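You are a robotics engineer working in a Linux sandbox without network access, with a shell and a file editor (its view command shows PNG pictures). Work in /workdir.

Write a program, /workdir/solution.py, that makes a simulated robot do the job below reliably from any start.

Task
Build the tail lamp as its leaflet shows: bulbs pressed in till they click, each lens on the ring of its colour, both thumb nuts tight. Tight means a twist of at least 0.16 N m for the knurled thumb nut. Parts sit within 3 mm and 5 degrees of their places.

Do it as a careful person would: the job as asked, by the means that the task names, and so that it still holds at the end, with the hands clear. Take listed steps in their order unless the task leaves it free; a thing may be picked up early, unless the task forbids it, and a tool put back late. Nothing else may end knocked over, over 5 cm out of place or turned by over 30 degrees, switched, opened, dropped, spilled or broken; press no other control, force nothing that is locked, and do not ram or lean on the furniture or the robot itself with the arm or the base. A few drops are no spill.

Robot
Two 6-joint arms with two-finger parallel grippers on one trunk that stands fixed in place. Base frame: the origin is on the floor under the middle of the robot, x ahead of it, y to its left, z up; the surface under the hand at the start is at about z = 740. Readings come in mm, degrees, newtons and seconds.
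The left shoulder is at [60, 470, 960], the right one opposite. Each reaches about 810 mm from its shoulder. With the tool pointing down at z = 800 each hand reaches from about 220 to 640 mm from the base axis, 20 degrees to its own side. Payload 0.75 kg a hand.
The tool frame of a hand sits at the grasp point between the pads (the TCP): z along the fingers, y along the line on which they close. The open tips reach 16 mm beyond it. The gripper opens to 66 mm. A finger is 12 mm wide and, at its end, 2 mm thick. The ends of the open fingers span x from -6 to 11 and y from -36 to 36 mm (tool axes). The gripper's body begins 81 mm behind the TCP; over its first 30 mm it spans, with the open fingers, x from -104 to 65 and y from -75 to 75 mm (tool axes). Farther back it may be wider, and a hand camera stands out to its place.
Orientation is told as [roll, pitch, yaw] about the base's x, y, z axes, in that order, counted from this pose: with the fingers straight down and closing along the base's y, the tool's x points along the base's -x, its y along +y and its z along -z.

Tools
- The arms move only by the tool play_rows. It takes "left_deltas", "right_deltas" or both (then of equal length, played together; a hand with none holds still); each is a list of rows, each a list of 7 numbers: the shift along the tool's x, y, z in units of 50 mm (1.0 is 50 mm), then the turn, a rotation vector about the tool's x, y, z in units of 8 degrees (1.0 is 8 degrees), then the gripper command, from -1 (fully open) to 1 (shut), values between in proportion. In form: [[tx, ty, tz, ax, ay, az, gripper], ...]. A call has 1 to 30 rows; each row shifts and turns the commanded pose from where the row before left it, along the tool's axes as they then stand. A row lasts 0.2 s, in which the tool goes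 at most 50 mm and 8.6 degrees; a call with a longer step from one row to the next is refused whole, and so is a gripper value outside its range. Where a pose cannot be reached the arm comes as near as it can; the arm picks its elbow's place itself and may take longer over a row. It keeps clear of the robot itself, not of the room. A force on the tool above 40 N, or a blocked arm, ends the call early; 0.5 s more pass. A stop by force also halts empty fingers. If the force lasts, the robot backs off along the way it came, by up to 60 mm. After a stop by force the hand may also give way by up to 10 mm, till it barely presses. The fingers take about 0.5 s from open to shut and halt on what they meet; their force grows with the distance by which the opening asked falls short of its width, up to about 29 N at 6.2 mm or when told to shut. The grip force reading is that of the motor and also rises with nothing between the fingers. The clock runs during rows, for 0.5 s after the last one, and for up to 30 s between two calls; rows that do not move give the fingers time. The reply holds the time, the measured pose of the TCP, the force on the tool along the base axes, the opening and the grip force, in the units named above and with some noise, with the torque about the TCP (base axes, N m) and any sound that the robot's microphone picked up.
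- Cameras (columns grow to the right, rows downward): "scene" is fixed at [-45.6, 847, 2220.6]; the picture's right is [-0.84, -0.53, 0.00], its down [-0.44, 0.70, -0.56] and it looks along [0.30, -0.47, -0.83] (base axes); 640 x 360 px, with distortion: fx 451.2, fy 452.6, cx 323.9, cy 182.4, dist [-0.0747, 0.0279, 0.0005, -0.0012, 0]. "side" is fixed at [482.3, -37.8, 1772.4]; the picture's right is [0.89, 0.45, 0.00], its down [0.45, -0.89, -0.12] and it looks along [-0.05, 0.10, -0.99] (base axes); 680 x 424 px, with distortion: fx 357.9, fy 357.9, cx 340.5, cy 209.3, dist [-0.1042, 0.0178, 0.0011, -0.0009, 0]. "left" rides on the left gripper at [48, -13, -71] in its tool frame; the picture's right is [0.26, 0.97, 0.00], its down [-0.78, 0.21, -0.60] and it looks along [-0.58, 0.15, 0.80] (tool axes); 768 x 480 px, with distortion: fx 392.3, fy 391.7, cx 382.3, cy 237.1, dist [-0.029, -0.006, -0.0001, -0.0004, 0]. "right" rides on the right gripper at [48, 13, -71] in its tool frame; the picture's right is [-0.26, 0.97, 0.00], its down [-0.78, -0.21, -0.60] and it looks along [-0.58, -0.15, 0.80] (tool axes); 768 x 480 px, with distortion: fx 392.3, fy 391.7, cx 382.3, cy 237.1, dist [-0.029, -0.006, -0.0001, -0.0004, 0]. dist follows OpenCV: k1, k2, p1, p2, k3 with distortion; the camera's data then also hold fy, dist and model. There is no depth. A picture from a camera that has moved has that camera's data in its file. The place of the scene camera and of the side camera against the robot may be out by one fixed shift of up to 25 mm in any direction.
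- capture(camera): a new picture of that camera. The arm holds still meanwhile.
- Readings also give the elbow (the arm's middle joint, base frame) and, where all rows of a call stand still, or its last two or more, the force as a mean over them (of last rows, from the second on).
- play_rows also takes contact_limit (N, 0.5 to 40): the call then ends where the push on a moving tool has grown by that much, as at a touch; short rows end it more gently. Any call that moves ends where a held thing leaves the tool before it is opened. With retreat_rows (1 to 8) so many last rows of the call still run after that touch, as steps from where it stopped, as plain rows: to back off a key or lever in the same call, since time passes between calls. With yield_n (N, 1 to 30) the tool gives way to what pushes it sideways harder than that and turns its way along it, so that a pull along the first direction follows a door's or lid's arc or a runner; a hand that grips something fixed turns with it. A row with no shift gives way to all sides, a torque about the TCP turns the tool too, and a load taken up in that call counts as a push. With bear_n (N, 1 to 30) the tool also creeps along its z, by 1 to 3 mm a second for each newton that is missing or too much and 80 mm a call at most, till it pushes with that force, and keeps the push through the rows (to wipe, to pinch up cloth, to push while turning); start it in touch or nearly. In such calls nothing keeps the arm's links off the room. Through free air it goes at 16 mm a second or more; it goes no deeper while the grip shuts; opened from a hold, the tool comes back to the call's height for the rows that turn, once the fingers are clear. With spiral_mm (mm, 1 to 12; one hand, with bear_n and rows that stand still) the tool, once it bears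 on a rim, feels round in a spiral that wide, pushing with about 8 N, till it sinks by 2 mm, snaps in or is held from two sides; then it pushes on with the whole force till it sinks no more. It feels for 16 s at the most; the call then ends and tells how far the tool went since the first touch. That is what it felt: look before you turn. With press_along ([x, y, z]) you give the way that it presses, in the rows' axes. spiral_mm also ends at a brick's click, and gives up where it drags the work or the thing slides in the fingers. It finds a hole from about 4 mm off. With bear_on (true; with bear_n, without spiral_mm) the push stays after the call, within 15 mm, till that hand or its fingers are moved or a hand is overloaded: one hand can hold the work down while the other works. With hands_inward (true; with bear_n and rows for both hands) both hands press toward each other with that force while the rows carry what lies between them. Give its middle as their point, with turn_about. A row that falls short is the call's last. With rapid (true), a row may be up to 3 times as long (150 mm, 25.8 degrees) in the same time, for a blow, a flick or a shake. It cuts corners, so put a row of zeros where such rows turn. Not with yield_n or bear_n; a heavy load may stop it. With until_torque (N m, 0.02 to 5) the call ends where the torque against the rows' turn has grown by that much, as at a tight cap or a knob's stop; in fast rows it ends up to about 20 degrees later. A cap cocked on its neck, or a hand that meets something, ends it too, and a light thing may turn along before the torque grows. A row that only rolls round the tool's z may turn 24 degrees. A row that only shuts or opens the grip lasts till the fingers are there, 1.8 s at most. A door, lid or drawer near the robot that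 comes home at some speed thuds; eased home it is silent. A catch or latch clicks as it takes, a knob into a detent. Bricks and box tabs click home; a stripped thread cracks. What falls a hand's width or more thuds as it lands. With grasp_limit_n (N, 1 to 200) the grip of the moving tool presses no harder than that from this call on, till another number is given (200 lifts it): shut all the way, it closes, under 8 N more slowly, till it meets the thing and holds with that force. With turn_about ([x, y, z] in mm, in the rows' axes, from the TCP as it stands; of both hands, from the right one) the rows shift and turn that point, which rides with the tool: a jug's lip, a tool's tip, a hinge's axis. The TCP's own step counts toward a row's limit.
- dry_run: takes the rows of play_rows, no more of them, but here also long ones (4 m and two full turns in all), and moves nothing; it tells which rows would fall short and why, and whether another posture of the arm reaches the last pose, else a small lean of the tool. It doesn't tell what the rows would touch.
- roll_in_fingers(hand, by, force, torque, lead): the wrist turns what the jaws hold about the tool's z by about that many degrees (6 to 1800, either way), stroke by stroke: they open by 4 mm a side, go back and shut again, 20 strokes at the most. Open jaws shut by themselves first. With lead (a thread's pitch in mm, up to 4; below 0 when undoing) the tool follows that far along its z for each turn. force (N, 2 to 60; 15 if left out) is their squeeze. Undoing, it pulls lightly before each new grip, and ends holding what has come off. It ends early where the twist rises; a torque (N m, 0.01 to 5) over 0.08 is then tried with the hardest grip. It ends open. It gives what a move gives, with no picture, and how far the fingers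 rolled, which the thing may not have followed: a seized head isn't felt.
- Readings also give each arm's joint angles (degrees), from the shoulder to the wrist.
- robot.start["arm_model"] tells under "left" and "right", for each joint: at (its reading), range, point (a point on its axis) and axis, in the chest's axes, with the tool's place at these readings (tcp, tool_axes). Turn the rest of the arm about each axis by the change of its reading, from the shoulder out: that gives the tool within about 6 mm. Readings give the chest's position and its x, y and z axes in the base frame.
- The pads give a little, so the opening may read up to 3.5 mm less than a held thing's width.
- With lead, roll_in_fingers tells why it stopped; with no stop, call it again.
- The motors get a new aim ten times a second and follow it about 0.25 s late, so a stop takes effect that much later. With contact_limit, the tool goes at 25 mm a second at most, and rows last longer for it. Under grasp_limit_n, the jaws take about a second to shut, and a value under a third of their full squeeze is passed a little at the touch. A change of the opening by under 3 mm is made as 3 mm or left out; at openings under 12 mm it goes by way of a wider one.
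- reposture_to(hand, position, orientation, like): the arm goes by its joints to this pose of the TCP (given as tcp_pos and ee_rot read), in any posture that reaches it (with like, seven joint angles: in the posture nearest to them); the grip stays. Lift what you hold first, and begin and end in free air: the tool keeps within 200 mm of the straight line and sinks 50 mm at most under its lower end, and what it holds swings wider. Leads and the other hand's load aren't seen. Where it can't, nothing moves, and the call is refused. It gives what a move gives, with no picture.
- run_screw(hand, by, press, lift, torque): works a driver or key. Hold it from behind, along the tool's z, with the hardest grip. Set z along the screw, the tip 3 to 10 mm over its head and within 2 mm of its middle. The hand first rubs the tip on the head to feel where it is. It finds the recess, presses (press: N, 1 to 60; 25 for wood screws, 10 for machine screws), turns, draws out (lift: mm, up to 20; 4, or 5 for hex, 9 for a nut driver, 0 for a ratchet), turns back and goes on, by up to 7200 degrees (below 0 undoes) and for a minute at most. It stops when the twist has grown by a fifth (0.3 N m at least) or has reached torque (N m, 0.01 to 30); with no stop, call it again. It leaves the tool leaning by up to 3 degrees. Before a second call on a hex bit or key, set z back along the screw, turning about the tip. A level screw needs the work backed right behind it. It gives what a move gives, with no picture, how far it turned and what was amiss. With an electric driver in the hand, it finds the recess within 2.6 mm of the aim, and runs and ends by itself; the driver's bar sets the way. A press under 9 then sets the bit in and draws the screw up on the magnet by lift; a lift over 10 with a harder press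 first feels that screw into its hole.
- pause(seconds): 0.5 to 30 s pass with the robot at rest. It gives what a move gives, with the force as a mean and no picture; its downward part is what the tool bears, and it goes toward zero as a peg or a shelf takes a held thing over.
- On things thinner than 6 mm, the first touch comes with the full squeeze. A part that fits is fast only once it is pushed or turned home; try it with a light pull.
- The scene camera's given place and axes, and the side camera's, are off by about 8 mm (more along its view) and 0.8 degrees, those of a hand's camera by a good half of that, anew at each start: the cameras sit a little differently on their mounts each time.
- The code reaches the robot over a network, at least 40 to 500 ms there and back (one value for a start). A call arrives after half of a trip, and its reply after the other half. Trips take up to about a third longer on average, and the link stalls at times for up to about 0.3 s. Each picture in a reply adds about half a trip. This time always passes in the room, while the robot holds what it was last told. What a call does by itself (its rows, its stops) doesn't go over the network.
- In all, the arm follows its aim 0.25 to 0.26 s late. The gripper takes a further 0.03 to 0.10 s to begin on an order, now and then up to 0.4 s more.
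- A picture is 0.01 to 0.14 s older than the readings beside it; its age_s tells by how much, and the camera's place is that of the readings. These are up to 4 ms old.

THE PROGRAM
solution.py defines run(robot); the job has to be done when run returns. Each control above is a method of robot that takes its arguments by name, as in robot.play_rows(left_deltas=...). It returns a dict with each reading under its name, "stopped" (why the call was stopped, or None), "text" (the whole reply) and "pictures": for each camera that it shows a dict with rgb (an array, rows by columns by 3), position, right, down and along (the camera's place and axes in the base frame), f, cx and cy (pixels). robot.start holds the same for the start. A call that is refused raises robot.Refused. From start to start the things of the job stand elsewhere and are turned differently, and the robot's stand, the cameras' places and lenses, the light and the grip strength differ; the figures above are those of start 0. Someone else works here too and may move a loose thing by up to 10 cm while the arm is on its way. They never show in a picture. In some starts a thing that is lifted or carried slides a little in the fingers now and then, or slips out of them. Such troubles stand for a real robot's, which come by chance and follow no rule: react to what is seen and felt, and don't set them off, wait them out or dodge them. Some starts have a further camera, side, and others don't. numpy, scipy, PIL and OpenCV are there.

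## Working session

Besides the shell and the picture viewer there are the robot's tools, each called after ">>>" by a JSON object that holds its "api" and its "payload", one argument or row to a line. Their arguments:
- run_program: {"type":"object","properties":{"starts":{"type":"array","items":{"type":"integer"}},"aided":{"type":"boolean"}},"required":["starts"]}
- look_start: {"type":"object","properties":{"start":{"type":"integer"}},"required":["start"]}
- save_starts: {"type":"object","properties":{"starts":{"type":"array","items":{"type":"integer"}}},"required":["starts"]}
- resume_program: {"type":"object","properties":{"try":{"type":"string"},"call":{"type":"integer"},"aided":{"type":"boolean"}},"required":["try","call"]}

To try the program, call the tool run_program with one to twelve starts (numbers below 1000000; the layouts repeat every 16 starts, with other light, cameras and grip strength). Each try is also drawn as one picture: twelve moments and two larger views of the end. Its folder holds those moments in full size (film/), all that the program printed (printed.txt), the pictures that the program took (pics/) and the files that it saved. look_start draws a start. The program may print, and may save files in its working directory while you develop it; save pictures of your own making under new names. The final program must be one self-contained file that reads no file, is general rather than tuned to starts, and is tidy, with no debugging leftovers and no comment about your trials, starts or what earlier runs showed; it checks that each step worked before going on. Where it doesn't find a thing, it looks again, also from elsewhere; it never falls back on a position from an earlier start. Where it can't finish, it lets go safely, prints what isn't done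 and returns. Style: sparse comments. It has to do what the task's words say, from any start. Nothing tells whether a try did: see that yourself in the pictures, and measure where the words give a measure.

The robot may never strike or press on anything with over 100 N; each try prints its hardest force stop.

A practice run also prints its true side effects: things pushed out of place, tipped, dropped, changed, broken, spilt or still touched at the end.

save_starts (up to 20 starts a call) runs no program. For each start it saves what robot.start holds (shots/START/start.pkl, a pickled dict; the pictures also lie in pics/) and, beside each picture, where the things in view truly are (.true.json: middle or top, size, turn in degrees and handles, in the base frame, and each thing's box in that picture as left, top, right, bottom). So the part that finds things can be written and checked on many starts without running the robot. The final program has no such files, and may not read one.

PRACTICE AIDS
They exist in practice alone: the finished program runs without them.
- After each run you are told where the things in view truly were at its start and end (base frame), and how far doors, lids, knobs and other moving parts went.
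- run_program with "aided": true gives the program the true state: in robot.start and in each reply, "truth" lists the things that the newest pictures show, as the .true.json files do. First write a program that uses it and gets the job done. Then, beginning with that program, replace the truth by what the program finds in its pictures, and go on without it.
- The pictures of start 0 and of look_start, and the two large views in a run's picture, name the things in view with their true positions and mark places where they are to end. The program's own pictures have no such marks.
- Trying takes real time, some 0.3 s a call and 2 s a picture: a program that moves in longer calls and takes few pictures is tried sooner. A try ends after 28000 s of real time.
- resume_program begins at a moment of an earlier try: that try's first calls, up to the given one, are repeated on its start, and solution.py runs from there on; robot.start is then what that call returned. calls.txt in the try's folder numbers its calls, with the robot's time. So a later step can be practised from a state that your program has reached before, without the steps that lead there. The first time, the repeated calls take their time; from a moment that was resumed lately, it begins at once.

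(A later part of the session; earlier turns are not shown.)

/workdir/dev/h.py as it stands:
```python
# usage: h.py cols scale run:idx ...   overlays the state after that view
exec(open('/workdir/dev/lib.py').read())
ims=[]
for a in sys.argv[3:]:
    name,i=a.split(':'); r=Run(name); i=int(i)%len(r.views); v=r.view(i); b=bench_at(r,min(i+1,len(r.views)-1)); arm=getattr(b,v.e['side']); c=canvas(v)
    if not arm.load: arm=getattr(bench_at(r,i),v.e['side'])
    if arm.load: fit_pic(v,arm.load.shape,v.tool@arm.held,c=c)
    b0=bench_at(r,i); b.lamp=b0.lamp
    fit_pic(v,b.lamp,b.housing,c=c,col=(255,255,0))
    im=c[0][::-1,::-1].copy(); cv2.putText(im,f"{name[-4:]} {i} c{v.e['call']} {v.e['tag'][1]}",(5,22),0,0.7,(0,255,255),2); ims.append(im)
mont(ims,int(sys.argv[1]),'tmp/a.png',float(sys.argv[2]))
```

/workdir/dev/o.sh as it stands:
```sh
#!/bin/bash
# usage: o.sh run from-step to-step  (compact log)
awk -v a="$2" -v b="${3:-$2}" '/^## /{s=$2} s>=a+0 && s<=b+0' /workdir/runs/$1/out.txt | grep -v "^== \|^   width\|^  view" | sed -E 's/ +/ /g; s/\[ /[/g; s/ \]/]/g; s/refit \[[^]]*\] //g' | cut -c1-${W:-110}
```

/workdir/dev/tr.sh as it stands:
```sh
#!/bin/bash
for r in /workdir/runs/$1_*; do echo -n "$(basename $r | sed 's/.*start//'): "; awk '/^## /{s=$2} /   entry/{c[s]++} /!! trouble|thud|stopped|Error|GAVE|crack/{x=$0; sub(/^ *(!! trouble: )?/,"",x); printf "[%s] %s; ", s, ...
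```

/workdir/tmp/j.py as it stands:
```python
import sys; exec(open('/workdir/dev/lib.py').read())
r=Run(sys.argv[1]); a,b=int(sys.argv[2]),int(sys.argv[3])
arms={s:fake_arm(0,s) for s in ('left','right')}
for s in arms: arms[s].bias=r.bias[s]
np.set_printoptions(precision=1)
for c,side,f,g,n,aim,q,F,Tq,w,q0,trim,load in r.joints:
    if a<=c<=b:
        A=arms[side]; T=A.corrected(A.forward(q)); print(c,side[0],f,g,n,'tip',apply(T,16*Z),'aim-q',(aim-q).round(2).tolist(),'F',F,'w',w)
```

>>> {"api": "run_program", "payload": {
  "starts": [50,59,60,63,51,54,55,58,66,71,75,76]
}}

```text
start 50: the program ran to its end; ended at 1222 s after 805 calls; force stops 0; side effects: none; picture: runs/031_start50/film.png
truly, at the start (base frame, mm): tail lamp housing middle [407.0, 1.0, 757.0], turned -94.0 degrees; lamp reflector middle [317.0, 224.0, 750.0], turned 40.0 degrees; orange lens middle [408.0, -372.0, 765.0], turned 90.0 degrees; lamp reflector middle [478.0, 229.0, 750.0], turned -36.0 degrees; red lens middle [292.0, -206.0, 765.0], turned -159.0 degrees; lamp reflector middle [403.0, 315.0, 750.0], turned -94.0 degrees; white lens middle [309.0, -351.0, 765.0], turned -32.0 degrees; chrome bezel middle [530.0, -23.0, 752.0], turned -95.0 degrees; wedge bulb middle [466.0, 319.0, 750.0], turned -58.0 degrees; wedge bulb middle [268.0, -61.0, 750.0], turned -149.0 degrees; wedge bulb middle [247.0, 15.0, 750.0], turned -94.0 degrees; knurled thumb nut middle [468.0, -229.0, 747.0], turned -116.0 degrees; knurled thumb nut middle [221.0, -336.0, 747.0], turned 146.0 degrees; dirty filter middle [383.0, -527.0, 762.0], turned -92.0 degrees; kit box leaflet middle [627.0, -403.0, 873.0], turned 85.0 degrees
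truly, at the end (base frame, mm): tail lamp housing middle [415.0, 1.0, 757.0], turned -95.0 degrees; lamp reflector middle [416.0, -71.0, 766.0], turned -35.0 degrees; orange lens middle [429.0, 72.0, 781.0], turned -159.0 degrees; lamp reflector middle [428.0, 73.0, 766.0], turned -52.0 degrees; red lens middle [423.0, 0.0, 781.0], turned -103.0 degrees; lamp reflector middle [423.0, 1.0, 766.0], turned -93.0 degrees; white lens middle [417.0, -71.0, 781.0], turned 28.0 degrees; chrome bezel middle [422.0, 1.0, 763.0], turned -95.0 degrees; wedge bulb middle [422.0, 1.0, 779.0], turned 86.0 degrees; wedge bulb middle [428.0, 73.0, 779.0], turned -94.0 degrees; wedge bulb middle [416.0, -71.0, 779.0], turned 85.0 degrees; knurled thumb nut middle [434.0, 136.0, 774.0], turned 102.0 degrees; knurled thumb nut middle [411.0, -135.0, 774.0], turned 114.0 degrees; dirty filter middle [383.0, -527.0, 762.0], turned -92.0 degrees; wing nut middle [338.0, -698.0, 873.0], turned -95.0 degrees; air cleaner lid middle [332.0, -758.0, 866.0], turned -95.0 degrees
truly, parts that move: blue kit box left lid wing turns from 90 (shut) to 0 (open) degrees: 0 at the start, 0 to 0 on the way, 0 at the end
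== checkpoint end call 805 view 151 clock 1222.1
ALL DONE, troubles: 0
calls 805 pictures 151 clock 1222.1 real 2861 cpu 51

start 59: the program ran to its end; ended at 241 s after 178 calls; force stops 0; side effects: none; picture: runs/031_start59/film.png
truly, at the start (base frame, mm): tail lamp housing middle [411.0, 54.0, 757.0], turned -96.0 degrees; lamp reflector middle [471.0, 355.0, 750.0], turned -10.0 degrees; orange lens middle [464.0, -172.0, 765.0], turned 90.0 degrees; lamp reflector middle [285.0, 376.0, 750.0], turned -150.0 degrees; red lens middle [284.0, -109.0, 765.0], turned -104.0 degrees; lamp reflector middle [515.0, 263.0, 750.0], turned -77.0 degrees; white lens middle [407.0, -279.0, 765.0], turned 56.0 degrees; chrome bezel middle [522.0, 35.0, 752.0], turned -95.0 degrees; wedge bulb middle [310.0, 20.0, 750.0], turned -87.0 degrees; wedge bulb middle [365.0, 246.0, 750.0], turned 178.0 degrees; wedge bulb middle [324.0, 120.0, 750.0], turned 10.0 degrees; knurled thumb nut middle [311.0, 63.0, 747.0], turned -67.0 degrees; knurled thumb nut middle [228.0, -29.0, 747.0], turned -127.0 degrees; tail lamp leaflet middle [715.0, 143.0, 873.0], turned -86.0 degrees
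truly, at the end (base frame, mm): tail lamp housing middle [412.0, 53.0, 757.0], turned -96.0 degrees; lamp reflector middle [412.0, -19.0, 766.0], turned -55.0 degrees; orange lens middle [464.0, -172.0, 765.0], turned 90.0 degrees; lamp reflector middle [419.0, 52.0, 766.0], turned 179.0 degrees; red lens middle [284.0, -109.0, 765.0], turned -104.0 degrees; lamp reflector middle [425.0, 124.0, 766.0], turned -51.0 degrees; white lens middle [407.0, -279.0, 765.0], turned 56.0 degrees; chrome bezel middle [522.0, 35.0, 752.0], turned -95.0 degrees; wedge bulb middle [310.0, 20.0, 750.0], turned -87.0 degrees; wedge bulb middle [365.0, 246.0, 750.0], turned 178.0 degrees; wedge bulb middle [324.0, 120.0, 750.0], turned 10.0 degrees; knurled thumb nut middle [311.0, 63.0, 747.0], turned -67.0 degrees; knurled thumb nut middle [228.0, -29.0, 747.0], turned -127.0 degrees; tail lamp leaflet middle [715.0, 143.0, 873.0], turned -86.0 degrees
truly, parts that move: blue kit box left lid wing turns from 90 (shut) to 0 (open) degrees: 0 at the start, 0 to 0 on the way, 0 at the end
!! trouble: the right arm did not get there
GAVE UP left bulb the right arm did not get there
calls 178 pictures 56 clock 240.7 real 371 cpu 24

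start 60: the program ran to its end; ended at 291 s after 197 calls; force stops 0; side effects: tl bulb2 is still touched; picture: runs/031_start60/film.png
truly, at the start (base frame, mm): tail lamp housing middle [465.0, -107.0, 757.0], turned -93.0 degrees; lamp reflector middle [517.0, 136.0, 750.0], turned 4.0 degrees; orange lens middle [403.0, -363.0, 765.0], turned 166.0 degrees; lamp reflector middle [426.0, 219.0, 750.0], turned 151.0 degrees; red lens middle [351.0, -216.0, 765.0], turned -160.0 degrees; lamp reflector middle [592.0, 81.0, 750.0], turned 173.0 degrees; white lens middle [533.0, -432.0, 765.0], turned 74.0 degrees; chrome bezel middle [587.0, -114.0, 752.0], turned -93.0 degrees; wedge bulb middle [506.0, 210.0, 750.0], turned 158.0 degrees; wedge bulb middle [318.0, 192.0, 750.0], turned -114.0 degrees; wedge bulb middle [391.0, 89.0, 750.0], turned 142.0 degrees; knurled thumb nut middle [305.0, -376.0, 747.0], turned 157.0 degrees; knurled thumb nut middle [480.0, -341.0, 747.0], turned 38.0 degrees; dirty filter middle [456.0, -622.0, 762.0], turned -90.0 degrees; kit box leaflet middle [696.0, -491.0, 873.0], turned 87.0 degrees
truly, at the end (base frame, mm): tail lamp housing middle [466.0, -107.0, 757.0], turned -93.0 degrees; lamp reflector middle [469.0, -179.0, 766.0], turned -65.0 degrees; orange lens middle [403.0, -363.0, 765.0], turned 166.0 degrees; lamp reflector middle [473.0, -107.0, 766.0], turned 62.0 degrees; red lens middle [351.0, -216.0, 765.0], turned -160.0 degrees; lamp reflector middle [478.0, -35.0, 766.0], turned 157.0 degrees; white lens middle [533.0, -432.0, 765.0], turned 74.0 degrees; chrome bezel middle [587.0, -114.0, 752.0], turned -93.0 degrees; wedge bulb middle [506.0, 210.0, 750.0], turned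 158.0 degrees; wedge bulb middle [318.0, 192.0, 750.0], turned -114.0 degrees; knurled thumb nut middle [305.0, -376.0, 747.0], turned 157.0 degrees; knurled thumb nut middle [480.0, -341.0, 747.0], turned 38.0 degrees; dirty filter middle [456.0, -622.0, 762.0], turned -90.0 degrees; wing nut middle [416.0, -795.0, 873.0], turned -93.0 degrees; kit box leaflet middle [696.0, -491.0, 873.0], turned 87.0 degrees
!! trouble: the left arm did not get there
GAVE UP left bulb the left arm did not get there
calls 197 pictures 59 clock 290.8 real 443 cpu 27

start 63: the program ran to its end; ended at 1168 s after 689 calls; force stops 0; side effects: none; picture: runs/031_start63/film.png
truly, at the start (base frame, mm): tail lamp housing middle [408.0, -24.0, 757.0], turned -93.0 degrees; lamp reflector middle [356.0, 198.0, 750.0], turned 29.0 degrees; orange lens middle [396.0, -227.0, 765.0], turned -91.0 degrees; lamp reflector middle [446.0, 275.0, 750.0], turned 101.0 degrees; red lens middle [296.0, -303.0, 765.0], turned 152.0 degrees; lamp reflector middle [546.0, 212.0, 750.0], turned -122.0 degrees; white lens middle [416.0, -366.0, 765.0], turned -33.0 degrees; chrome bezel middle [530.0, -40.0, 752.0], turned -93.0 degrees; wedge bulb middle [448.0, 191.0, 750.0], turned -169.0 degrees; wedge bulb middle [261.0, 145.0, 750.0], turned -136.0 degrees; wedge bulb middle [290.0, 295.0, 750.0], turned -158.0 degrees; knurled thumb nut middle [285.0, -60.0, 747.0], turned -115.0 degrees; knurled thumb nut middle [324.0, -230.0, 747.0], turned -156.0 degrees; kit box leaflet middle [641.0, -416.0, 873.0], turned 87.0 degrees; dirty filter middle [403.0, -549.0, 762.0], turned -90.0 degrees; tail lamp leaflet middle [752.0, 69.0, 873.0], turned -105.0 degrees
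truly, at the end (base frame, mm): tail lamp housing middle [417.0, -16.0, 757.0], turned -93.0 degrees; lamp reflector middle [424.0, -16.0, 766.0], turned 0.0 degrees; orange lens middle [427.0, 55.0, 781.0], turned -120.0 degrees; lamp reflector middle [427.0, 56.0, 766.0], turned 75.0 degrees; red lens middle [424.0, -16.0, 781.0], turned 90.0 degrees; lamp reflector middle [421.0, -88.0, 766.0], turned 174.0 degrees; white lens middle [420.0, -87.0, 781.0], turned -4.0 degrees; chrome bezel middle [423.0, -15.0, 763.0], turned -93.0 degrees; wedge bulb middle [420.0, -88.0, 779.0], turned 88.0 degrees; wedge bulb middle [424.0, -16.0, 779.0], turned 87.0 degrees; knurled thumb nut middle [430.0, 120.0, 774.0], turned 160.0 degrees; knurled thumb nut middle [417.0, -152.0, 774.0], turned -175.0 degrees; dirty filter middle [403.0, -549.0, 762.0], turned -90.0 degrees; wing nut middle [363.0, -722.0, 873.0], turned -93.0 degrees; kit box leaflet middle [641.0, -416.0, 873.0], turned 87.0 degrees; air cleaner lid middle [360.0, -782.0, 866.0], turned -93.0 degrees
truly, parts that move: blue kit box left lid wing turns from 90 (shut) to 0 (open) degrees: 0 at the start, 0 to 0 on the way, 0 at the end; blue kit box left back ear turns from 90 (shut) to 0 (open) degrees: 0 at the start, 0 to 0 on the way, 0 at the end
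== checkpoint end call 689 view 141 clock 1168.0
ALL DONE, troubles: 0
calls 689 pictures 141 clock 1168.0 real 2721 cpu 47

start 51: the program ran to its end; ended at 1244 s after 781 calls; force stops 1, the hardest at 48 N; side effects: none; picture: runs/031_start51/film.png
truly, at the start (base frame, mm): tail lamp housing middle [450.0, 29.0, 757.0], turned -100.0 degrees; lamp reflector middle [396.0, 257.0, 750.0], turned -116.0 degrees; orange lens middle [319.0, -369.0, 765.0], turned -96.0 degrees; lamp reflector middle [422.0, 342.0, 750.0], turned 99.0 degrees; red lens middle [481.0, -259.0, 765.0], turned -86.0 degrees; lamp reflector middle [616.0, 298.0, 750.0], turned 154.0 degrees; white lens middle [386.0, -281.0, 765.0], turned -172.0 degrees; chrome bezel middle [571.0, 1.0, 752.0], turned -96.0 degrees; wedge bulb middle [612.0, 193.0, 750.0], turned -82.0 degrees; wedge bulb middle [343.0, -21.0, 750.0], turned -142.0 degrees; wedge bulb middle [276.0, -224.0, 750.0], turned 4.0 degrees; knurled thumb nut middle [518.0, -178.0, 747.0], turned -157.0 degrees; knurled thumb nut middle [289.0, -135.0, 747.0], turned 113.0 degrees; dirty filter middle [420.0, -501.0, 762.0], turned -93.0 degrees; kit box leaflet middle [664.0, -380.0, 873.0], turned 84.0 degrees
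truly, at the end (base frame, mm): tail lamp housing middle [448.0, 39.0, 757.0], turned -108.0 degrees; orange lens middle [476.0, 105.0, 781.0], turned -178.0 degrees; lamp reflector middle [454.0, 37.0, 766.0], turned 33.0 degrees; red lens middle [453.0, 37.0, 781.0], turned -125.0 degrees; lamp reflector middle [432.0, -31.0, 766.0], turned 166.0 degrees; white lens middle [431.0, -31.0, 781.0], turned 149.0 degrees; chrome bezel middle [453.0, 38.0, 763.0], turned -108.0 degrees; wedge bulb middle [432.0, -31.0, 779.0], turned 69.0 degrees; wedge bulb middle [454.0, 37.0, 779.0], turned -108.0 degrees; wedge bulb middle [477.0, 106.0, 779.0], turned -109.0 degrees; knurled thumb nut middle [412.0, -92.0, 774.0], turned 119.0 degrees; knurled thumb nut middle [497.0, 166.0, 774.0], turned 33.0 degrees; dirty filter middle [420.0, -501.0, 762.0], turned -93.0 degrees; wing nut middle [372.0, -672.0, 873.0], turned -96.0 degrees; air cleaner lid middle [366.0, -732.0, 866.0], turned -96.0 degrees; kit box leaflet middle [664.0, -380.0, 873.0], turned 84.0 degrees
truly, parts that move: blue kit box left back ear turns from 90 (shut) to 0 (open) degrees: 0 at the start, 0 to 0 on the way, 0 at the end; blue kit box left lid wing turns from 90 (shut) to 0 (open) degrees: 0 at the start, 0 to 0 on the way, 0 at the end
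== checkpoint end call 781 view 152 clock 1243.8
ALL DONE, troubles: 5
calls 781 pictures 152 clock 1243.8 real 2855 cpu 58

start 54: the program ran to its end; ended at 492 s after 334 calls; force stops 0; side effects: tl lens orange is still touched; picture: runs/031_start54/film.png
truly, at the start (base frame, mm): tail lamp housing middle [491.0, 126.0, 757.0], turned -90.0 degrees; lamp reflector middle [334.0, 346.0, 750.0], turned 29.0 degrees; orange lens middle [375.0, -33.0, 765.0], turned 125.0 degrees; lamp reflector middle [508.0, 431.0, 750.0], turned 17.0 degrees; red lens middle [386.0, -174.0, 765.0], turned -84.0 degrees; lamp reflector middle [433.0, 343.0, 750.0], turned -104.0 degrees; white lens middle [485.0, -144.0, 765.0], turned 88.0 degrees; chrome bezel middle [612.0, 114.0, 752.0], turned -86.0 degrees; wedge bulb middle [556.0, 334.0, 750.0], turned -81.0 degrees; wedge bulb middle [413.0, 432.0, 750.0], turned 92.0 degrees; wedge bulb middle [324.0, 271.0, 750.0], turned -84.0 degrees; knurled thumb nut middle [491.0, 358.0, 747.0], turned 92.0 degrees; knurled thumb nut middle [440.0, -249.0, 747.0], turned -106.0 degrees; tail lamp leaflet middle [799.0, 247.0, 873.0], turned -93.0 degrees; dirty filter middle [547.0, -407.0, 762.0], turned -83.0 degrees
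truly, at the end (base frame, mm): tail lamp housing middle [495.0, 126.0, 757.0], turned -90.0 degrees; lamp reflector middle [503.0, 126.0, 766.0], turned 13.0 degrees; orange lens middle [387.0, -45.0, 765.0], turned 123.0 degrees; lamp reflector middle [503.0, 54.0, 766.0], turned -28.0 degrees; red lens middle [386.0, -174.0, 765.0], turned -84.0 degrees; lamp reflector middle [502.0, 197.0, 766.0], turned -118.0 degrees; white lens middle [485.0, -144.0, 765.0], turned 88.0 degrees; chrome bezel middle [612.0, 114.0, 752.0], turned -86.0 degrees; wedge bulb middle [502.0, 198.0, 779.0], turned -89.0 degrees; wedge bulb middle [338.0, 48.0, 750.0], turned -178.0 degrees; wedge bulb middle [502.0, 126.0, 779.0], turned -90.0 degrees; knurled thumb nut middle [491.0, 358.0, 747.0], turned 92.0 degrees
!! trouble: the right arm did not get there
GAVE UP right bulb the right arm did not get there
calls 334 pictures 78 clock 492.4 real 704 cpu 41

start 55: the program ran to its end; ended at 1134 s after 652 calls; force stops 0; side effects: none; picture: runs/031_start55/film.png
truly, at the start (base frame, mm): tail lamp housing middle [415.0, 25.0, 757.0], turned -82.0 degrees; lamp reflector middle [274.0, 45.0, 750.0], turned -147.0 degrees; orange lens middle [326.0, -245.0, 765.0], turned 41.0 degrees; lamp reflector middle [228.0, 348.0, 750.0], turned 176.0 degrees; red lens middle [295.0, -131.0, 765.0], turned -148.0 degrees; lamp reflector middle [364.0, 309.0, 750.0], turned 174.0 degrees; white lens middle [508.0, -210.0, 765.0], turned 158.0 degrees; chrome bezel middle [513.0, 150.0, 752.0], turned -84.0 degrees; wedge bulb middle [438.0, 347.0, 750.0], turned 141.0 degrees; wedge bulb middle [313.0, -51.0, 750.0], turned -134.0 degrees; wedge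 bulb middle [378.0, 218.0, 750.0], turned -40.0 degrees; knurled thumb nut middle [372.0, 386.0, 747.0], turned 78.0 degrees; knurled thumb nut middle [254.0, -58.0, 747.0], turned -116.0 degrees; dirty filter middle [469.0, -373.0, 762.0], turned -81.0 degrees; kit box leaflet middle [683.0, -204.0, 873.0], turned 96.0 degrees; wing nut middle [458.0, -550.0, 873.0], turned -84.0 degrees
truly, at the end (base frame, mm): tail lamp housing middle [317.0, 124.0, 757.0], turned -142.0 degrees; lamp reflector middle [321.0, 118.0, 766.0], turned 167.0 degrees; orange lens middle [378.0, 162.0, 781.0], turned -61.0 degrees; lamp reflector middle [264.0, 74.0, 766.0], turned -171.0 degrees; red lens middle [321.0, 118.0, 781.0], turned 109.0 degrees; lamp reflector middle [378.0, 162.0, 766.0], turned 100.0 degrees; white lens middle [265.0, 74.0, 781.0], turned 112.0 degrees; chrome bezel middle [321.0, 119.0, 763.0], turned -142.0 degrees; wedge bulb middle [321.0, 118.0, 779.0], turned 38.0 degrees; wedge bulb middle [378.0, 162.0, 779.0], turned -142.0 degrees; wedge bulb middle [264.0, 74.0, 779.0], turned 38.0 degrees; knurled thumb nut middle [429.0, 202.0, 774.0], turned -123.0 degrees; knurled thumb nut middle [267.0, -191.0, 747.0], turned -117.0 degrees; wing nut middle [458.0, -550.0, 873.0], turned -84.0 degrees; dirty filter middle [469.0, -373.0, 762.0], turned -81.0 degrees; air cleaner lid middle [464.0, -610.0, 866.0], turned -84.0 degrees
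truly, parts that move: blue kit box left lid wing turns from 90 (shut) to 0 (open) degrees: 0 at the start, 0 to 0 on the way, 0 at the end; blue kit box left side turns from 90 (shut) to 0 (open) degrees: 0 at the start, 0 to 0 on the way, 0 at the end
!! trouble: the housing was not found
GAVE UP starting the right nut the housing was not found
calls 652 pictures 143 clock 1133.2 real 2142 cpu 93

start 58: the program ran to its end; ended at 1056 s after 758 calls; force stops 0; side effects: none; picture: runs/031_start58/film.png
truly, at the start (base frame, mm): tail lamp housing middle [434.0, 15.0, 757.0], turned -89.0 degrees; lamp reflector middle [308.0, 381.0, 750.0], turned -30.0 degrees; orange lens middle [316.0, -347.0, 765.0], turned -20.0 degrees; lamp reflector middle [430.0, 331.0, 750.0], turned 14.0 degrees; red lens middle [324.0, -110.0, 765.0], turned 134.0 degrees; lamp reflector middle [552.0, 370.0, 750.0], turned -144.0 degrees; white lens middle [435.0, -283.0, 765.0], turned 77.0 degrees; chrome bezel middle [544.0, 54.0, 752.0], turned -89.0 degrees; wedge bulb middle [530.0, 262.0, 750.0], turned 27.0 degrees; wedge bulb middle [473.0, 243.0, 750.0], turned 92.0 degrees; wedge bulb middle [408.0, -179.0, 750.0], turned 146.0 degrees; knurled thumb nut middle [407.0, 248.0, 747.0], turned -162.0 degrees; knurled thumb nut middle [517.0, -213.0, 747.0], turned 66.0 degrees; dirty filter middle [456.0, -463.0, 762.0], turned -86.0 degrees; tail lamp leaflet middle [751.0, 181.0, 873.0], turned -81.0 degrees; kit box leaflet middle [684.0, -313.0, 873.0], turned 91.0 degrees
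truly, at the end (base frame, mm): tail lamp housing middle [439.0, 17.0, 757.0], turned -90.0 degrees; lamp reflector middle [446.0, 89.0, 766.0], turned -63.0 degrees; orange lens middle [445.0, 89.0, 781.0], turned -79.0 degrees; lamp reflector middle [446.0, 17.0, 766.0], turned 13.0 degrees; red lens middle [445.0, 17.0, 781.0], turned 177.0 degrees; lamp reflector middle [446.0, -55.0, 766.0], turned 127.0 degrees; white lens middle [446.0, -55.0, 781.0], turned 93.0 degrees; chrome bezel middle [445.0, 18.0, 763.0], turned -90.0 degrees; wedge bulb middle [446.0, -55.0, 779.0], turned 90.0 degrees; wedge bulb middle [446.0, 17.0, 779.0], turned 91.0 degrees; wedge bulb middle [446.0, 89.0, 779.0], turned -89.0 degrees; knurled thumb nut middle [446.0, 153.0, 774.0], turned 102.0 degrees; knurled thumb nut middle [446.0, -119.0, 774.0], turned 18.0 degrees; dirty filter middle [456.0, -463.0, 762.0], turned -86.0 degrees; wing nut middle [430.0, -639.0, 873.0], turned -89.0 degrees; air cleaner lid middle [432.0, -699.0, 866.0], turned -89.0 degrees
truly, parts that move: blue kit box left back ear turns from 90 (shut) to 0 (open) degrees: 0 at the start, 0 to 0 on the way, 0 at the end; blue kit box left lid wing turns from 90 (shut) to 0 (open) degrees: 0 at the start, 0 to 0 on the way, 0 at the end
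== checkpoint end call 758 view 144 clock 1056.1
ALL DONE, troubles: 0
calls 758 pictures 144 clock 1056.1 real 2905 cpu 50

start 66: the program ran to its end; ended at 426 s after 296 calls; force stops 0; side effects: none; picture: runs/031_start66/film.png
truly, at the start (base frame, mm): tail lamp housing middle [407.0, 1.0, 757.0], turned -94.0 degrees; lamp reflector middle [317.0, 224.0, 750.0], turned 40.0 degrees; orange lens middle [408.0, -372.0, 765.0], turned 90.0 degrees; lamp reflector middle [478.0, 229.0, 750.0], turned -36.0 degrees; red lens middle [292.0, -206.0, 765.0], turned -159.0 degrees; lamp reflector middle [403.0, 315.0, 750.0], turned -94.0 degrees; white lens middle [309.0, -351.0, 765.0], turned -32.0 degrees; chrome bezel middle [530.0, -23.0, 752.0], turned -95.0 degrees; wedge bulb middle [466.0, 319.0, 750.0], turned -58.0 degrees; wedge bulb middle [268.0, -61.0, 750.0], turned -149.0 degrees; wedge bulb middle [247.0, 15.0, 750.0], turned -94.0 degrees; knurled thumb nut middle [468.0, -229.0, 747.0], turned -116.0 degrees; knurled thumb nut middle [221.0, -336.0, 747.0], turned 146.0 degrees; dirty filter middle [383.0, -527.0, 762.0], turned -92.0 degrees; kit box leaflet middle [627.0, -403.0, 873.0], turned 85.0 degrees; wing nut middle [337.0, -698.0, 873.0], turned -95.0 degrees
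truly, at the end (base frame, mm): tail lamp housing middle [410.0, -3.0, 757.0], turned -94.0 degrees; lamp reflector middle [412.0, -76.0, 766.0], turned -34.0 degrees; orange lens middle [408.0, -372.0, 765.0], turned 90.0 degrees; red lens middle [292.0, -206.0, 765.0], turned -159.0 degrees; lamp reflector middle [417.0, -3.0, 766.0], turned -94.0 degrees; white lens middle [309.0, -351.0, 765.0], turned -32.0 degrees; chrome bezel middle [530.0, -23.0, 752.0], turned -95.0 degrees; wedge bulb middle [390.0, 312.0, 750.0], turned 37.0 degrees; wedge bulb middle [422.0, 68.0, 779.0], turned -93.0 degrees; wedge bulb middle [417.0, -4.0, 779.0], turned 87.0 degrees; knurled thumb nut middle [468.0, -229.0, 747.0], turned -116.0 degrees; knurled thumb nut middle [221.0, -336.0, 747.0], turned 146.0 degrees; dirty filter middle [383.0, -527.0, 762.0], turned -92.0 degrees; tail lamp leaflet middle [698.0, 119.0, 873.0], turned -96.0 degrees; wing nut middle [337.0, -698.0, 873.0], turned -95.0 degrees; air cleaner lid middle [332.0, -758.0, 866.0], turned -95.0 degrees
!! trouble: the left arm did not get there
GAVE UP right bulb the left arm did not get there
calls 296 pictures 76 clock 425.7 real 627 cpu 32

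start 71: the program ran to its end; ended at 1118 s after 831 calls; force stops 1, the hardest at 50 N; side effects: none; picture: runs/031_start71/film.png
truly, at the start (base frame, mm): tail lamp housing middle [415.0, 25.0, 757.0], turned -82.0 degrees; lamp reflector middle [274.0, 45.0, 750.0], turned -147.0 degrees; orange lens middle [326.0, -245.0, 765.0], turned 41.0 degrees; lamp reflector middle [228.0, 348.0, 750.0], turned 176.0 degrees; red lens middle [295.0, -131.0, 765.0], turned -148.0 degrees; lamp reflector middle [364.0, 309.0, 750.0], turned 174.0 degrees; white lens middle [508.0, -210.0, 765.0], turned 158.0 degrees; chrome bezel middle [513.0, 150.0, 752.0], turned -84.0 degrees; wedge bulb middle [438.0, 347.0, 750.0], turned 141.0 degrees; wedge bulb middle [313.0, -51.0, 750.0], turned -134.0 degrees; wedge bulb middle [378.0, 218.0, 750.0], turned -40.0 degrees; knurled thumb nut middle [372.0, 386.0, 747.0], turned 78.0 degrees; knurled thumb nut middle [254.0, -58.0, 747.0], turned -116.0 degrees; tail lamp leaflet middle [723.0, 275.0, 873.0], turned -90.0 degrees
truly, at the end (base frame, mm): tail lamp housing middle [418.0, 29.0, 757.0], turned -83.0 degrees; lamp reflector middle [417.0, 101.0, 766.0], turned -137.0 degrees; orange lens middle [417.0, 101.0, 781.0], turned -5.0 degrees; lamp reflector middle [434.0, -42.0, 766.0], turned -117.0 degrees; red lens middle [425.0, 31.0, 781.0], turned 164.0 degrees; lamp reflector middle [425.0, 30.0, 766.0], turned 142.0 degrees; white lens middle [434.0, -41.0, 781.0], turned 165.0 degrees; chrome bezel middle [425.0, 30.0, 763.0], turned -83.0 degrees; wedge bulb middle [434.0, -42.0, 779.0], turned 96.0 degrees; wedge bulb middle [417.0, 101.0, 779.0], turned -83.0 degrees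; wedge bulb middle [425.0, 30.0, 779.0], turned 96.0 degrees; knurled thumb nut middle [409.0, 165.0, 774.0], turned -69.0 degrees; knurled thumb nut middle [442.0, -105.0, 774.0], turned -141.0 degrees; wing nut middle [458.0, -550.0, 873.0], turned -84.0 degrees; dirty filter middle [469.0, -373.0, 762.0], turned -81.0 degrees; air cleaner lid middle [464.0, -610.0, 866.0], turned -84.0 degrees
truly, parts that move: blue kit box left lid wing turns from 90 (shut) to 0 (open) degrees: 0 at the start, 0 to 0 on the way, 0 at the end; blue kit box left side turns from 90 (shut) to 0 (open) degrees: 0 at the start, 0 to 0 on the way, 0 at the end; blue kit box left back ear turns from 90 (shut) to 0 (open) degrees: 0 at the start, 0 to 0 on the way, 0 at the end
== checkpoint end call 831 view 148 clock 1118.3
ALL DONE, troubles: 1
calls 831 pictures 148 clock 1118.3 real 2980 cpu 43

start 75: the program ran to its end; ended at 1286 s after 870 calls; force stops 1, the hardest at 51 N; side effects: none; picture: runs/031_start75/film.png
truly, at the start (base frame, mm): tail lamp housing middle [411.0, 54.0, 757.0], turned -96.0 degrees; lamp reflector middle [471.0, 355.0, 750.0], turned -10.0 degrees; orange lens middle [464.0, -172.0, 765.0], turned 90.0 degrees; lamp reflector middle [285.0, 376.0, 750.0], turned -150.0 degrees; red lens middle [284.0, -109.0, 765.0], turned -104.0 degrees; lamp reflector middle [515.0, 263.0, 750.0], turned -77.0 degrees; white lens middle [407.0, -279.0, 765.0], turned 56.0 degrees; chrome bezel middle [522.0, 35.0, 752.0], turned -95.0 degrees; wedge bulb middle [310.0, 20.0, 750.0], turned -87.0 degrees; wedge bulb middle [365.0, 246.0, 750.0], turned 178.0 degrees; wedge bulb middle [324.0, 120.0, 750.0], turned 10.0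 degrees; knurled thumb nut middle [311.0, 63.0, 747.0], turned -67.0 degrees; knurled thumb nut middle [228.0, -29.0, 747.0], turned -127.0 degrees; tail lamp leaflet middle [715.0, 143.0, 873.0], turned -86.0 degrees; kit box leaflet middle [623.0, -344.0, 873.0], turned 85.0 degrees
truly, at the end (base frame, mm): tail lamp housing middle [419.0, 54.0, 757.0], turned -97.0 degrees; lamp reflector middle [435.0, 125.0, 766.0], turned -42.0 degrees; orange lens middle [435.0, 124.0, 781.0], turned 165.0 degrees; lamp reflector middle [427.0, 53.0, 766.0], turned 177.0 degrees; red lens middle [427.0, 54.0, 781.0], turned -87.0 degrees; lamp reflector middle [417.0, -18.0, 766.0], turned -139.0 degrees; white lens middle [417.0, -18.0, 781.0], turned 70.0 degrees; chrome bezel middle [426.0, 54.0, 763.0], turned -97.0 degrees; wedge bulb middle [435.0, 125.0, 779.0], turned -97.0 degrees; wedge bulb middle [418.0, -18.0, 779.0], turned 83.0 degrees; wedge bulb middle [426.0, 54.0, 779.0], turned -98.0 degrees; knurled thumb nut middle [443.0, 188.0, 774.0], turned -143.0 degrees; knurled thumb nut middle [410.0, -81.0, 774.0], turned -88.0 degrees; dirty filter middle [381.0, -470.0, 762.0], turned -92.0 degrees; wing nut middle [337.0, -642.0, 873.0], turned -95.0 degrees; air cleaner lid middle [332.0, -702.0, 866.0], turned -95.0 degrees
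truly, parts that move: blue kit box left lid wing turns from 90 (shut) to 0 (open) degrees: 0 at the start, 0 to 0 on the way, 0 at the end; blue kit box left back ear turns from 90 (shut) to 0 (open) degrees: 0 at the start, 0 to 0 on the way, 0 at the end
== checkpoint end call 870 view 165 clock 1286.0
ALL DONE, troubles: 3
calls 870 pictures 165 clock 1286.0 real 2804 cpu 57

start 76: the program ran to its end; ended at 1149 s after 841 calls; force stops 0; side effects: none; picture: runs/031_start76/film.png
truly, at the start (base frame, mm): tail lamp housing middle [466.0, -107.0, 757.0], turned -93.0 degrees; lamp reflector middle [517.0, 136.0, 750.0], turned 5.0 degrees; orange lens middle [403.0, -363.0, 765.0], turned 166.0 degrees; lamp reflector middle [426.0, 219.0, 750.0], turned 151.0 degrees; red lens middle [351.0, -216.0, 765.0], turned -160.0 degrees; lamp reflector middle [592.0, 81.0, 750.0], turned 173.0 degrees; white lens middle [534.0, -431.0, 765.0], turned 75.0 degrees; chrome bezel middle [587.0, -114.0, 752.0], turned -93.0 degrees; wedge bulb middle [506.0, 211.0, 750.0], turned 158.0 degrees; wedge bulb middle [318.0, 192.0, 750.0], turned -114.0 degrees; wedge bulb middle [391.0, 89.0, 750.0], turned 142.0 degrees; knurled thumb nut middle [305.0, -376.0, 747.0], turned 157.0 degrees; knurled thumb nut middle [480.0, -341.0, 747.0], turned 38.0 degrees
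truly, at the end (base frame, mm): tail lamp housing middle [476.0, -102.0, 757.0], turned -95.0 degrees; lamp reflector middle [476.0, -174.0, 766.0], turned 36.0 degrees; orange lens middle [489.0, -32.0, 781.0], turned 134.0 degrees; lamp reflector middle [483.0, -102.0, 766.0], turned 63.0 degrees; red lens middle [483.0, -103.0, 781.0], turned -161.0 degrees; lamp reflector middle [489.0, -31.0, 766.0], turned 155.0 degrees; white lens middle [477.0, -175.0, 781.0], turned 42.0 degrees; chrome bezel middle [482.0, -103.0, 763.0], turned -95.0 degrees; wedge bulb middle [477.0, -174.0, 779.0], turned 85.0 degrees; wedge bulb middle [489.0, -31.0, 779.0], turned 85.0 degrees; wedge bulb middle [483.0, -102.0, 779.0], turned 85.0 degrees; knurled thumb nut middle [471.0, -238.0, 774.0], turned 149.0 degrees; knurled thumb nut middle [494.0, 33.0, 774.0], turned -95.0 degrees; dirty filter middle [456.0, -622.0, 762.0], turned -90.0 degrees; wing nut middle [416.0, -795.0, 873.0], turned -93.0 degrees; kit box leaflet middle [696.0, -491.0, 873.0], turned 87.0 degrees
truly, parts that move: blue kit box left back ear turns from 90 (shut) to 0 (open) degrees: 0 at the start, 0 to 0 on the way, 0 at the end; blue kit box left lid wing turns from 90 (shut) to 0 (open) degrees: 0 at the start, 0 to 0 on the way, 0 at the end
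== checkpoint end call 841 view 157 clock 1149.3
ALL DONE, troubles: 0
calls 841 pictures 157 clock 1149.3 real 3028 cpu 51
```

```bash
cd /workdir; dev/tr.sh 031 | sed 's/the //g' | cut -c1-700; W=130 dev/o.sh 031_start59 4 4 | head -20; python tmp/j.py 031_start59 168 178
```

```text
50:  DONE
51: [5] [204] play_rows stopped: stopped in row 14 (right hand): force on ; [5] right arm was stopped: stopped in row 14 (right hand): force o; [6] left arm did not get there; [6] left arm did not get there; [6] left arm did not get there; [6] left arm did not get there;  DONE
54: [6] right arm did not get there; [6] right arm did not get there; [6] right arm did not get there; [6] right arm did not get there; [6] right arm did not get there; [6] GAVE UP right bulb right arm did not get there;  FAILED
55: [13] housing was not found; [13] housing was not found; [13] housing was not found; [13] housing was not found; [13] housing was not found; [13] GAVE UP starting right nut housing was not found;  FAILED
58:  DONE
59: [4] right arm did not get there; [4] right arm did not get there; [4] right arm did not get there; [4] right arm did not get there; [4] right arm did not get there; [4] GAVE UP left bulb right arm did not get there;  FAILED
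60: [4] left arm did not get there; [4] left arm did not get there; [4] left arm did not get there; [4] left arm did not get there; [4] left arm did not get there; [4] GAVE UP left bulb left arm did not get there;  FAILED
63:  DONE
66: [5] bulb is not where it was; [6] left arm did not get there; [6] left arm did not get there; [6] left arm did not get there; [6] left arm did not get there; [6] left arm did not get there; [6] GAVE UP right bulb left arm did not get there;  FAILED
71: [5] [220] play_rows stopped: stopped in row 15 (left hand): force on t; [5] left arm was stopped: stopped in row 15 (left hand): force on ;  DONE
75: [1] reflector is not where it was; [6] [279] play_rows stopped: stopped in row 20 (left hand): force on t; [6] left arm was stopped: stopped in row 20 (left hand): force on ; [13] [651] play_rows stopped: stopped in row 6 (right hand): held thing; [13] right arm was stopped: stopped in row 6 (right hand): held thi;  e9×2 DONE
76:  DONE
## 4 left bulb
 plans [(-28.5, 0.9), (-28.6, 0.86), (1.2, 0.81)]
 spot bulb None 0.67 0.73 [0.56 1.02 0.]
!! trouble: the right arm did not get there
!! trouble: the right arm did not get there
!! trouble: the right arm did not get there
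!! trouble: the right arm did not get there
!! trouble: the right arm did not get there
GAVE UP left bulb the right arm did not get there
168 r free_hands attempt 1 tip [301.7  53.2 775.2] aim-q [-0.19, -1.0, -0.14, -0.14, -0.05, -0.07] F [1.  0.8 1.3] w 37.0
169 r set_opening let_go 3 tip [301.7  53.2 775.2] aim-q [-0.19, -1.0, -0.14, -0.14, -0.05, -0.07] F [1.  0.5 1.4] w 48.0
170 r move let_go 6 tip [301.7  53.2 775.2] aim-q [2.8, -8.39, 1.55, 2.45, 5.13, -2.48] F [1.2 0.7 0.7] w 48.0
171 l free_hands attempt 1 tip [290.3 390.5 996.4] aim-q [0.5, -1.07, 0.5, -0.24, 0.4, 0.91] F [ 3.1 -1.   0.8] w 59.8
172 r free_hands attempt 1 tip [301.7  53.2 775.2] aim-q [-0.19, -1.0, -0.14, -0.14, -0.05, -0.07] F [0.9 0.6 1.4] w 48.0
173 r set_opening let_go 3 tip [301.7  53.2 775.1] aim-q [-0.19, -1.01, -0.14, -0.13, -0.05, -0.08] F [0.8 1.  1.2] w 59.0
174 r move let_go 6 tip [301.7  53.2 775.1] aim-q [2.8, -8.4, 1.55, 2.45, 5.13, -2.48] F [0.8 1.7 1.4] w 59.0
175 l free_hands attempt 1 tip [290.3 390.5 996.4] aim-q [0.5, -1.07, 0.5, -0.24, 0.4, 0.91] F [ 2.5 -0.8  0.3] w 59.8
176 r free_hands attempt 1 tip [301.7  53.2 775.1] aim-q [-0.19, -1.0, -0.14, -0.14, -0.05, -0.07] F [0.7 0.5 1.1] w 59.0
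177 r set_opening let_go 3 tip [301.7  53.2 775.1] aim-q [-0.19, -1.0, -0.14, -0.14, -0.05, -0.07] F [0.7 0.8 1. ] w 66.0
178 r move let_go 6 tip [301.7  53.2 775.1] aim-q [2.8, -8.4, 1.55, 2.45, 5.13, -2.48] F [0.9 0.7 0.5] w 66.0
```

```bash
cd /workdir && sed -i "s/'aim-q',(aim-q).round(2).tolist()/'q',q.round().astype(int).tolist(),'aim-q',(aim-q).round(1).tolist()/" tmp/j.py; python tmp/j.py 031_start59 156 166 | tr -d ','; for a in 60 54 66 51; do echo == $a; grep -B4 -m1 "trouble.*arm" runs/031_start$a/out.txt | cut -c1-200; done; for a in 71 75; do echo == $a; grep -B3 -m1 "stopped" runs/031_start$a/out.txt | cut -c1-300; done
```

```text
156 l set_opening let_go 3 tip [409.8 -23.5 761.3] q [54 59 48 0 65 -8] aim-q [0.2 -0.6 0.4 0.4 -0.8 0.3] F [-0.9  1.6  0.1] w 59.8
157 l move let_go 6 tip [406.4 -18.8 821.3] q [54 52 49 0 70 -8] aim-q [0.1 -2.5 0.1 0.3 -0.2 0.2] F [ 0.6 -0.2 -1.8] w 59.8
159 l move travel 16 tip [291.2 390.3 996.4] q [19 -21 121 -1 80 -1] aim-q [0.5 -1.3 0.7 -0.2 0.3 0.9] F [ 3.8 -1.7  1.4] w 59.8
160 r move travel 19 tip [302.8  51.7 810.5] q [64 57 42 1 83 -25] aim-q [-0.3 -0.6 0.4 -0.1 -0.6 -0.4] F [-4.2 -7.4  0.9] w 26.0
162 r move take 11 tip [302.   54.1 775.5] q [78 53 69 -49 60 13] aim-q [5.3 6.1 2.2 -21.3 5.9 18.4] F [2.  0.7 1.2] w 26.0
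163 l free_hands attempt 1 tip [290.3 390.5 996.4] q [19 -22 121 -1 80 -1] aim-q [0.5 -1.1 0.5 -0.2 0.4 0.9] F [ 2.9 -1.1  0.5] w 59.8
164 r free_hands attempt 1 tip [301.6  52.8 774.7] q [78 53 69 -49 60 14] aim-q [-0.2 -0.9 -0.5 -0.1 -0.0 -0.3] F [0.6 1.6 1.1] w 26.0
165 r set_opening let_go 3 tip [301.7  53.2 775.2] q [78 53 69 -49 60 14] aim-q [-0.3 -0.9 -0.6 0.2 0.1 -0.4] F [0.8 0.7 1.2] w 37.0
166 r move let_go 6 tip [301.7  53.2 775.2] q [78 53 69 -49 60 14] aim-q [2.8 -8.4 1.5 2.4 5.1 -2.5] F [0.8 2.2 1.1] w 37.0
== 60
## 4 left bulb
   plans [(4.8, 0.98), (4.8, 0.93), (5.5, 0.8)]
  view 58 c184 l take fit_bulb
   spot bulb None 0.0 0.98 [-0.09 -0.66  0.  ]
!! trouble: the left arm did not get there
== 54
   down [0.18 0.81 0.08 0.08 0.01 0.11] [-1.5  1.5  1.1]
   down [ 1.   -0.34  0.04 -0.3  -0.21  0.1 ] [-2.7  5.1  6.3]
  view 77 c316 r take fit_bulb
   spot bulb None 0.0 0.95 [-1.2  -1.02  0.  ]
!! trouble: the right arm did not get there
== 66
  view 74 c281 l take fit_bulb
   spot bulb None 0.0 0.75 [1.62 0.72 0.  ]
  view 75 c283 l take fit_bulb
   spot bulb None 0.0 0.93 [ 0.52 -0.14  0.  ]
!! trouble: the left arm did not get there
== 51
   plans [(-99.0, 1.0), (4.7, 0.81)]
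  view 62 c203 r take fit_bulb
   spot bulb None 0.97 0.97 [0.71 1.21 0.  ]
   [204] play_rows stopped: stopped in row 14 (right hand): the force on the tool passed its limit at 48 N (the readings are from after the stop); the commanded pose is now the measured one
!! trouble: the right arm was stopped: stopped in row 14 (right hand): the force on the tool passed its limit at 48 N (the readings are from after the stop); the commanded pose is now the measured one
== 71
   plans [(5.1, 0.97), (4.2, 0.91)]
  view 61 c219 l take fit_bulb
   spot bulb None 0.0 0.99 [0.1  0.43 0.  ]
   [220] play_rows stopped: stopped in row 15 (left hand): the force on the tool passed its limit at 50 N (the readings are from after the stop); the commanded pose is now the measured one
== 75
   plans [(4.4, 0.82)]
  view 79 c278 l take fit_bulb
   spot bulb None 0.0 0.96 [0.12 0.01 0.  ]
   [279] play_rows stopped: stopped in row 20 (left hand): the force on the tool passed its limit at 51 N (the readings are from after the stop); the commanded pose is now the measured one
```

```bash
cd /workdir && W=130 dev/o.sh 031_start55 12 13 | grep -v "grasp error\| nut 0" | head -32; grep "view" runs/031_start55/out.txt | sed -n '/ 12[2-9] \| 13[0-2] /p'
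```

```text
## 12 tightening the left nut
 lamp 0.86 [0.83 -0.49 0.18 0.01 0.01 -0.26]
 stroke 0.04 0.12 163 21.6 0.04 36.3 [3.48 0. 19.67] 32.5
 stroke 0.03 0.12 163 21.6 0.03 33.9 [3.11 -0. 18.24] 31.6
 stroke 0.07 0.12 163 21.6 0.07 34.3 [2.19 0. 19.64] 30.7
 stroke 0.04 0.12 163 21.6 0.04 32.9 [3.35 -0. 19.93] 29.8
 stroke 0.02 0.12 163 21.9 0.02 31.8 [3.22 -0. 19.41] 28.9
 stroke 0.07 0.12 163 21.9 0.07 32.3 [3.37 0. 20.14] 28.0
 stroke 0.12 0.12 2 21.6 -0.15 32.8 [2.27 -0. 22.07] 27.1
 stroke 0.26 0.3 24 21.6 0.26 29.6 [2.34 0. 18.45] 27.0
 stroke 0.27 0.3 24 21.6 0.27 29.7 [2.8 -0. 18.44] 27.0
 stroke 0.21 0.3 24 21.6 0.21 31.4 [2.94 -0. 19.88] 27.0
 stroke 0.13 0.3 24 21.9 0.13 31.2 [3.27 -0. 19.96] 27.0
 stroke 0.15 0.3 24 21.6 0.15 30.4 [3.49 -0. 18.99] 27.0
 stroke 0.19 0.3 24 21.9 0.19 30.2 [1.99 -0. 18.88] 27.0
 stroke 0.16 0.3 24 21.6 0.16 30.5 [2.57 0. 19.26] 27.0
 stroke 0.1 0.3 24 21.6 0.1 29.7 [2.13 0. 18.61] 27.0
 stroke 0.3 0.3 3 21.6 -0.07 31.0 [2.65 0. 19.93] 27.0
 lamp 0.52 [0.82 0.99 -1.13 0.39 0.35 0.45]
 seated 0.96 [-0. 0.5 -0.27 -0.01 0. 0.]
## 13 starting the right nut
 plans [(5.9, 0.86)]
 spot nut None 0.98 0.98 [-0.05 0.6 0.]
 spot nut None 0.97 0.97 [0.22 -0.03 0.]
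 in hand 0.98 [0.01 0.13 0.12 -0.08 -0.01 0.02]
 lamp 0.05 [-53.98 4.73 -2.2 -0.2 0.66 4.33]
 in hand 0.99 [0.12 0.17 -0.23 0.58 -0.65 0.01]
 lamp 0.34 [-67.8 28.63 0.09 -0.01 -0.55 -13.33]
 lamp 0.26 [-0.06 0.73 -0.03 -0. 0. -0.08]
 in hand 0.99 [-0.11 -0.06 0.56 0.29 -0.37 0.01]
 lamp 0.31 [-50.11 11.18 -1. 0.04 0.02 -22.04]
 lamp 0.33 [8.37 2.01 -2.33 -0.06 0.03 2.07]
== checkpoint 3 call 126 view 50 clock 210.1
  view 122 c580 l stroke tighten_nut
  view 123 c592 l tighten_nut attempt
== checkpoint 13 call 592 view 124 clock 985.6
  view 124 c595 r take start_nut
  view 125 c597 r take start_nut
  view 126 c602 r look_at_load approach
  view 127 c604 r look_at_load find_lamp
  view 128 c606 r look_at_load find_lamp
  view 129 c608 r look_at_load find_lamp
  view 130 c613 r look_at_load put_down
  view 131 c621 l find_lamp attempt
  view 132 c623 l find_lamp attempt
```

```bash
cd /workdir && python tmp/j.py 031_start55 578 592 | tr -d ',' | cut -c1-150; python dev/h.py 3 0.5 031_start55:122 031_start55:123 031_start55:127
```

```text
578 l relax stroke 1 tip [430.7 204.1 769.8] q [36 35 94 0 51 -23] aim-q [-0.2 -1.0 0.1 0.1 -0.3 -0.9] F [-1.9  1.  -0.3] w 33.6
579 l roll_to stroke 3 tip [430.6 204.7 769.8] q [36 35 94 0 51 1] aim-q [-0.2 -1.0 0.0 0.2 -0.4 -1.0] F [-0.5  0.6  0.1] w 33.6
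581 l move reach 2 tip [432.1 202.6 770.9] q [36 35 93 0 52 1] aim-q [-0.2 -0.2 -0.2 0.0 -0.3 -0.9] F [-3.1  2.6  0.6] w 33.6
582 l relax stroke 1 tip [432.  202.7 771. ] q [36 35 93 0 52 1] aim-q [-0.2 -1.0 0.2 0.1 -0.6 -0.9] F [-0.6 -0.6 -1.2] w 33.6
583 l set_opening squeeze 3 tip [432.1 202.8 771. ] q [36 35 93 0 52 1] aim-q [-0.2 -1.0 0.2 0.1 -0.6 -0.9] F [-1.5  1.1 -0.1] w 21.6
585 l set_opening stroke 3 tip [433.  203.1 771. ] q [36 35 93 0 52 -1] aim-q [-0.2 -1.0 0.1 0.3 -0.4 -2.1] F [ 0.9 -0.7 -0.1] w 33.6
586 l relax stroke 1 tip [431.7 203.7 771. ] q [36 35 93 0 52 0] aim-q [-0.2 -1.0 0.2 -0.0 -0.8 -1.7] F [-2.6  1.4 -0.2] w 33.6
587 l set_opening let_go 3 tip [431.8 203.6 771. ] q [36 35 93 0 52 0] aim-q [-0.2 -1.0 0.1 -0.0 -0.7 -1.6] F [-0.3  0.1  0.3] w 44.7
588 r set_opening let_go 3 tip [440.4 -84.8 761.6] q [38 44 80 25 50 -72] aim-q [-0.1 -0.8 -0.0 0.6 -0.3 -0.4] F [-1.5 -1.2 -0.1] w 44.4
589 l move let_go 5 tip [431.5 203.6 821.4] q [36 30 91 0 60 0] aim-q [-0.3 -2.3 -0.0 -0.0 -0.5 -1.6] F [ 0.4 -0.6 -3.7] w 44.7
590 r move let_go 6 tip [ 439.9 -100.8  819. ] q [36 37 81 23 57 -70] aim-q [-0.2 -2.1 -0.3 0.0 -0.0 0.2] F [ 1.  -0.1 -2.9] w 44.4
591 r move travel 16 tip [ 289.5 -389.4  997.5] q [18 -21 120 2 82 0] aim-q [-0.4 -0.8 0.3 -0.1 0.3 -0.1] F [2.4 0.2 0.7] w 44.4
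```

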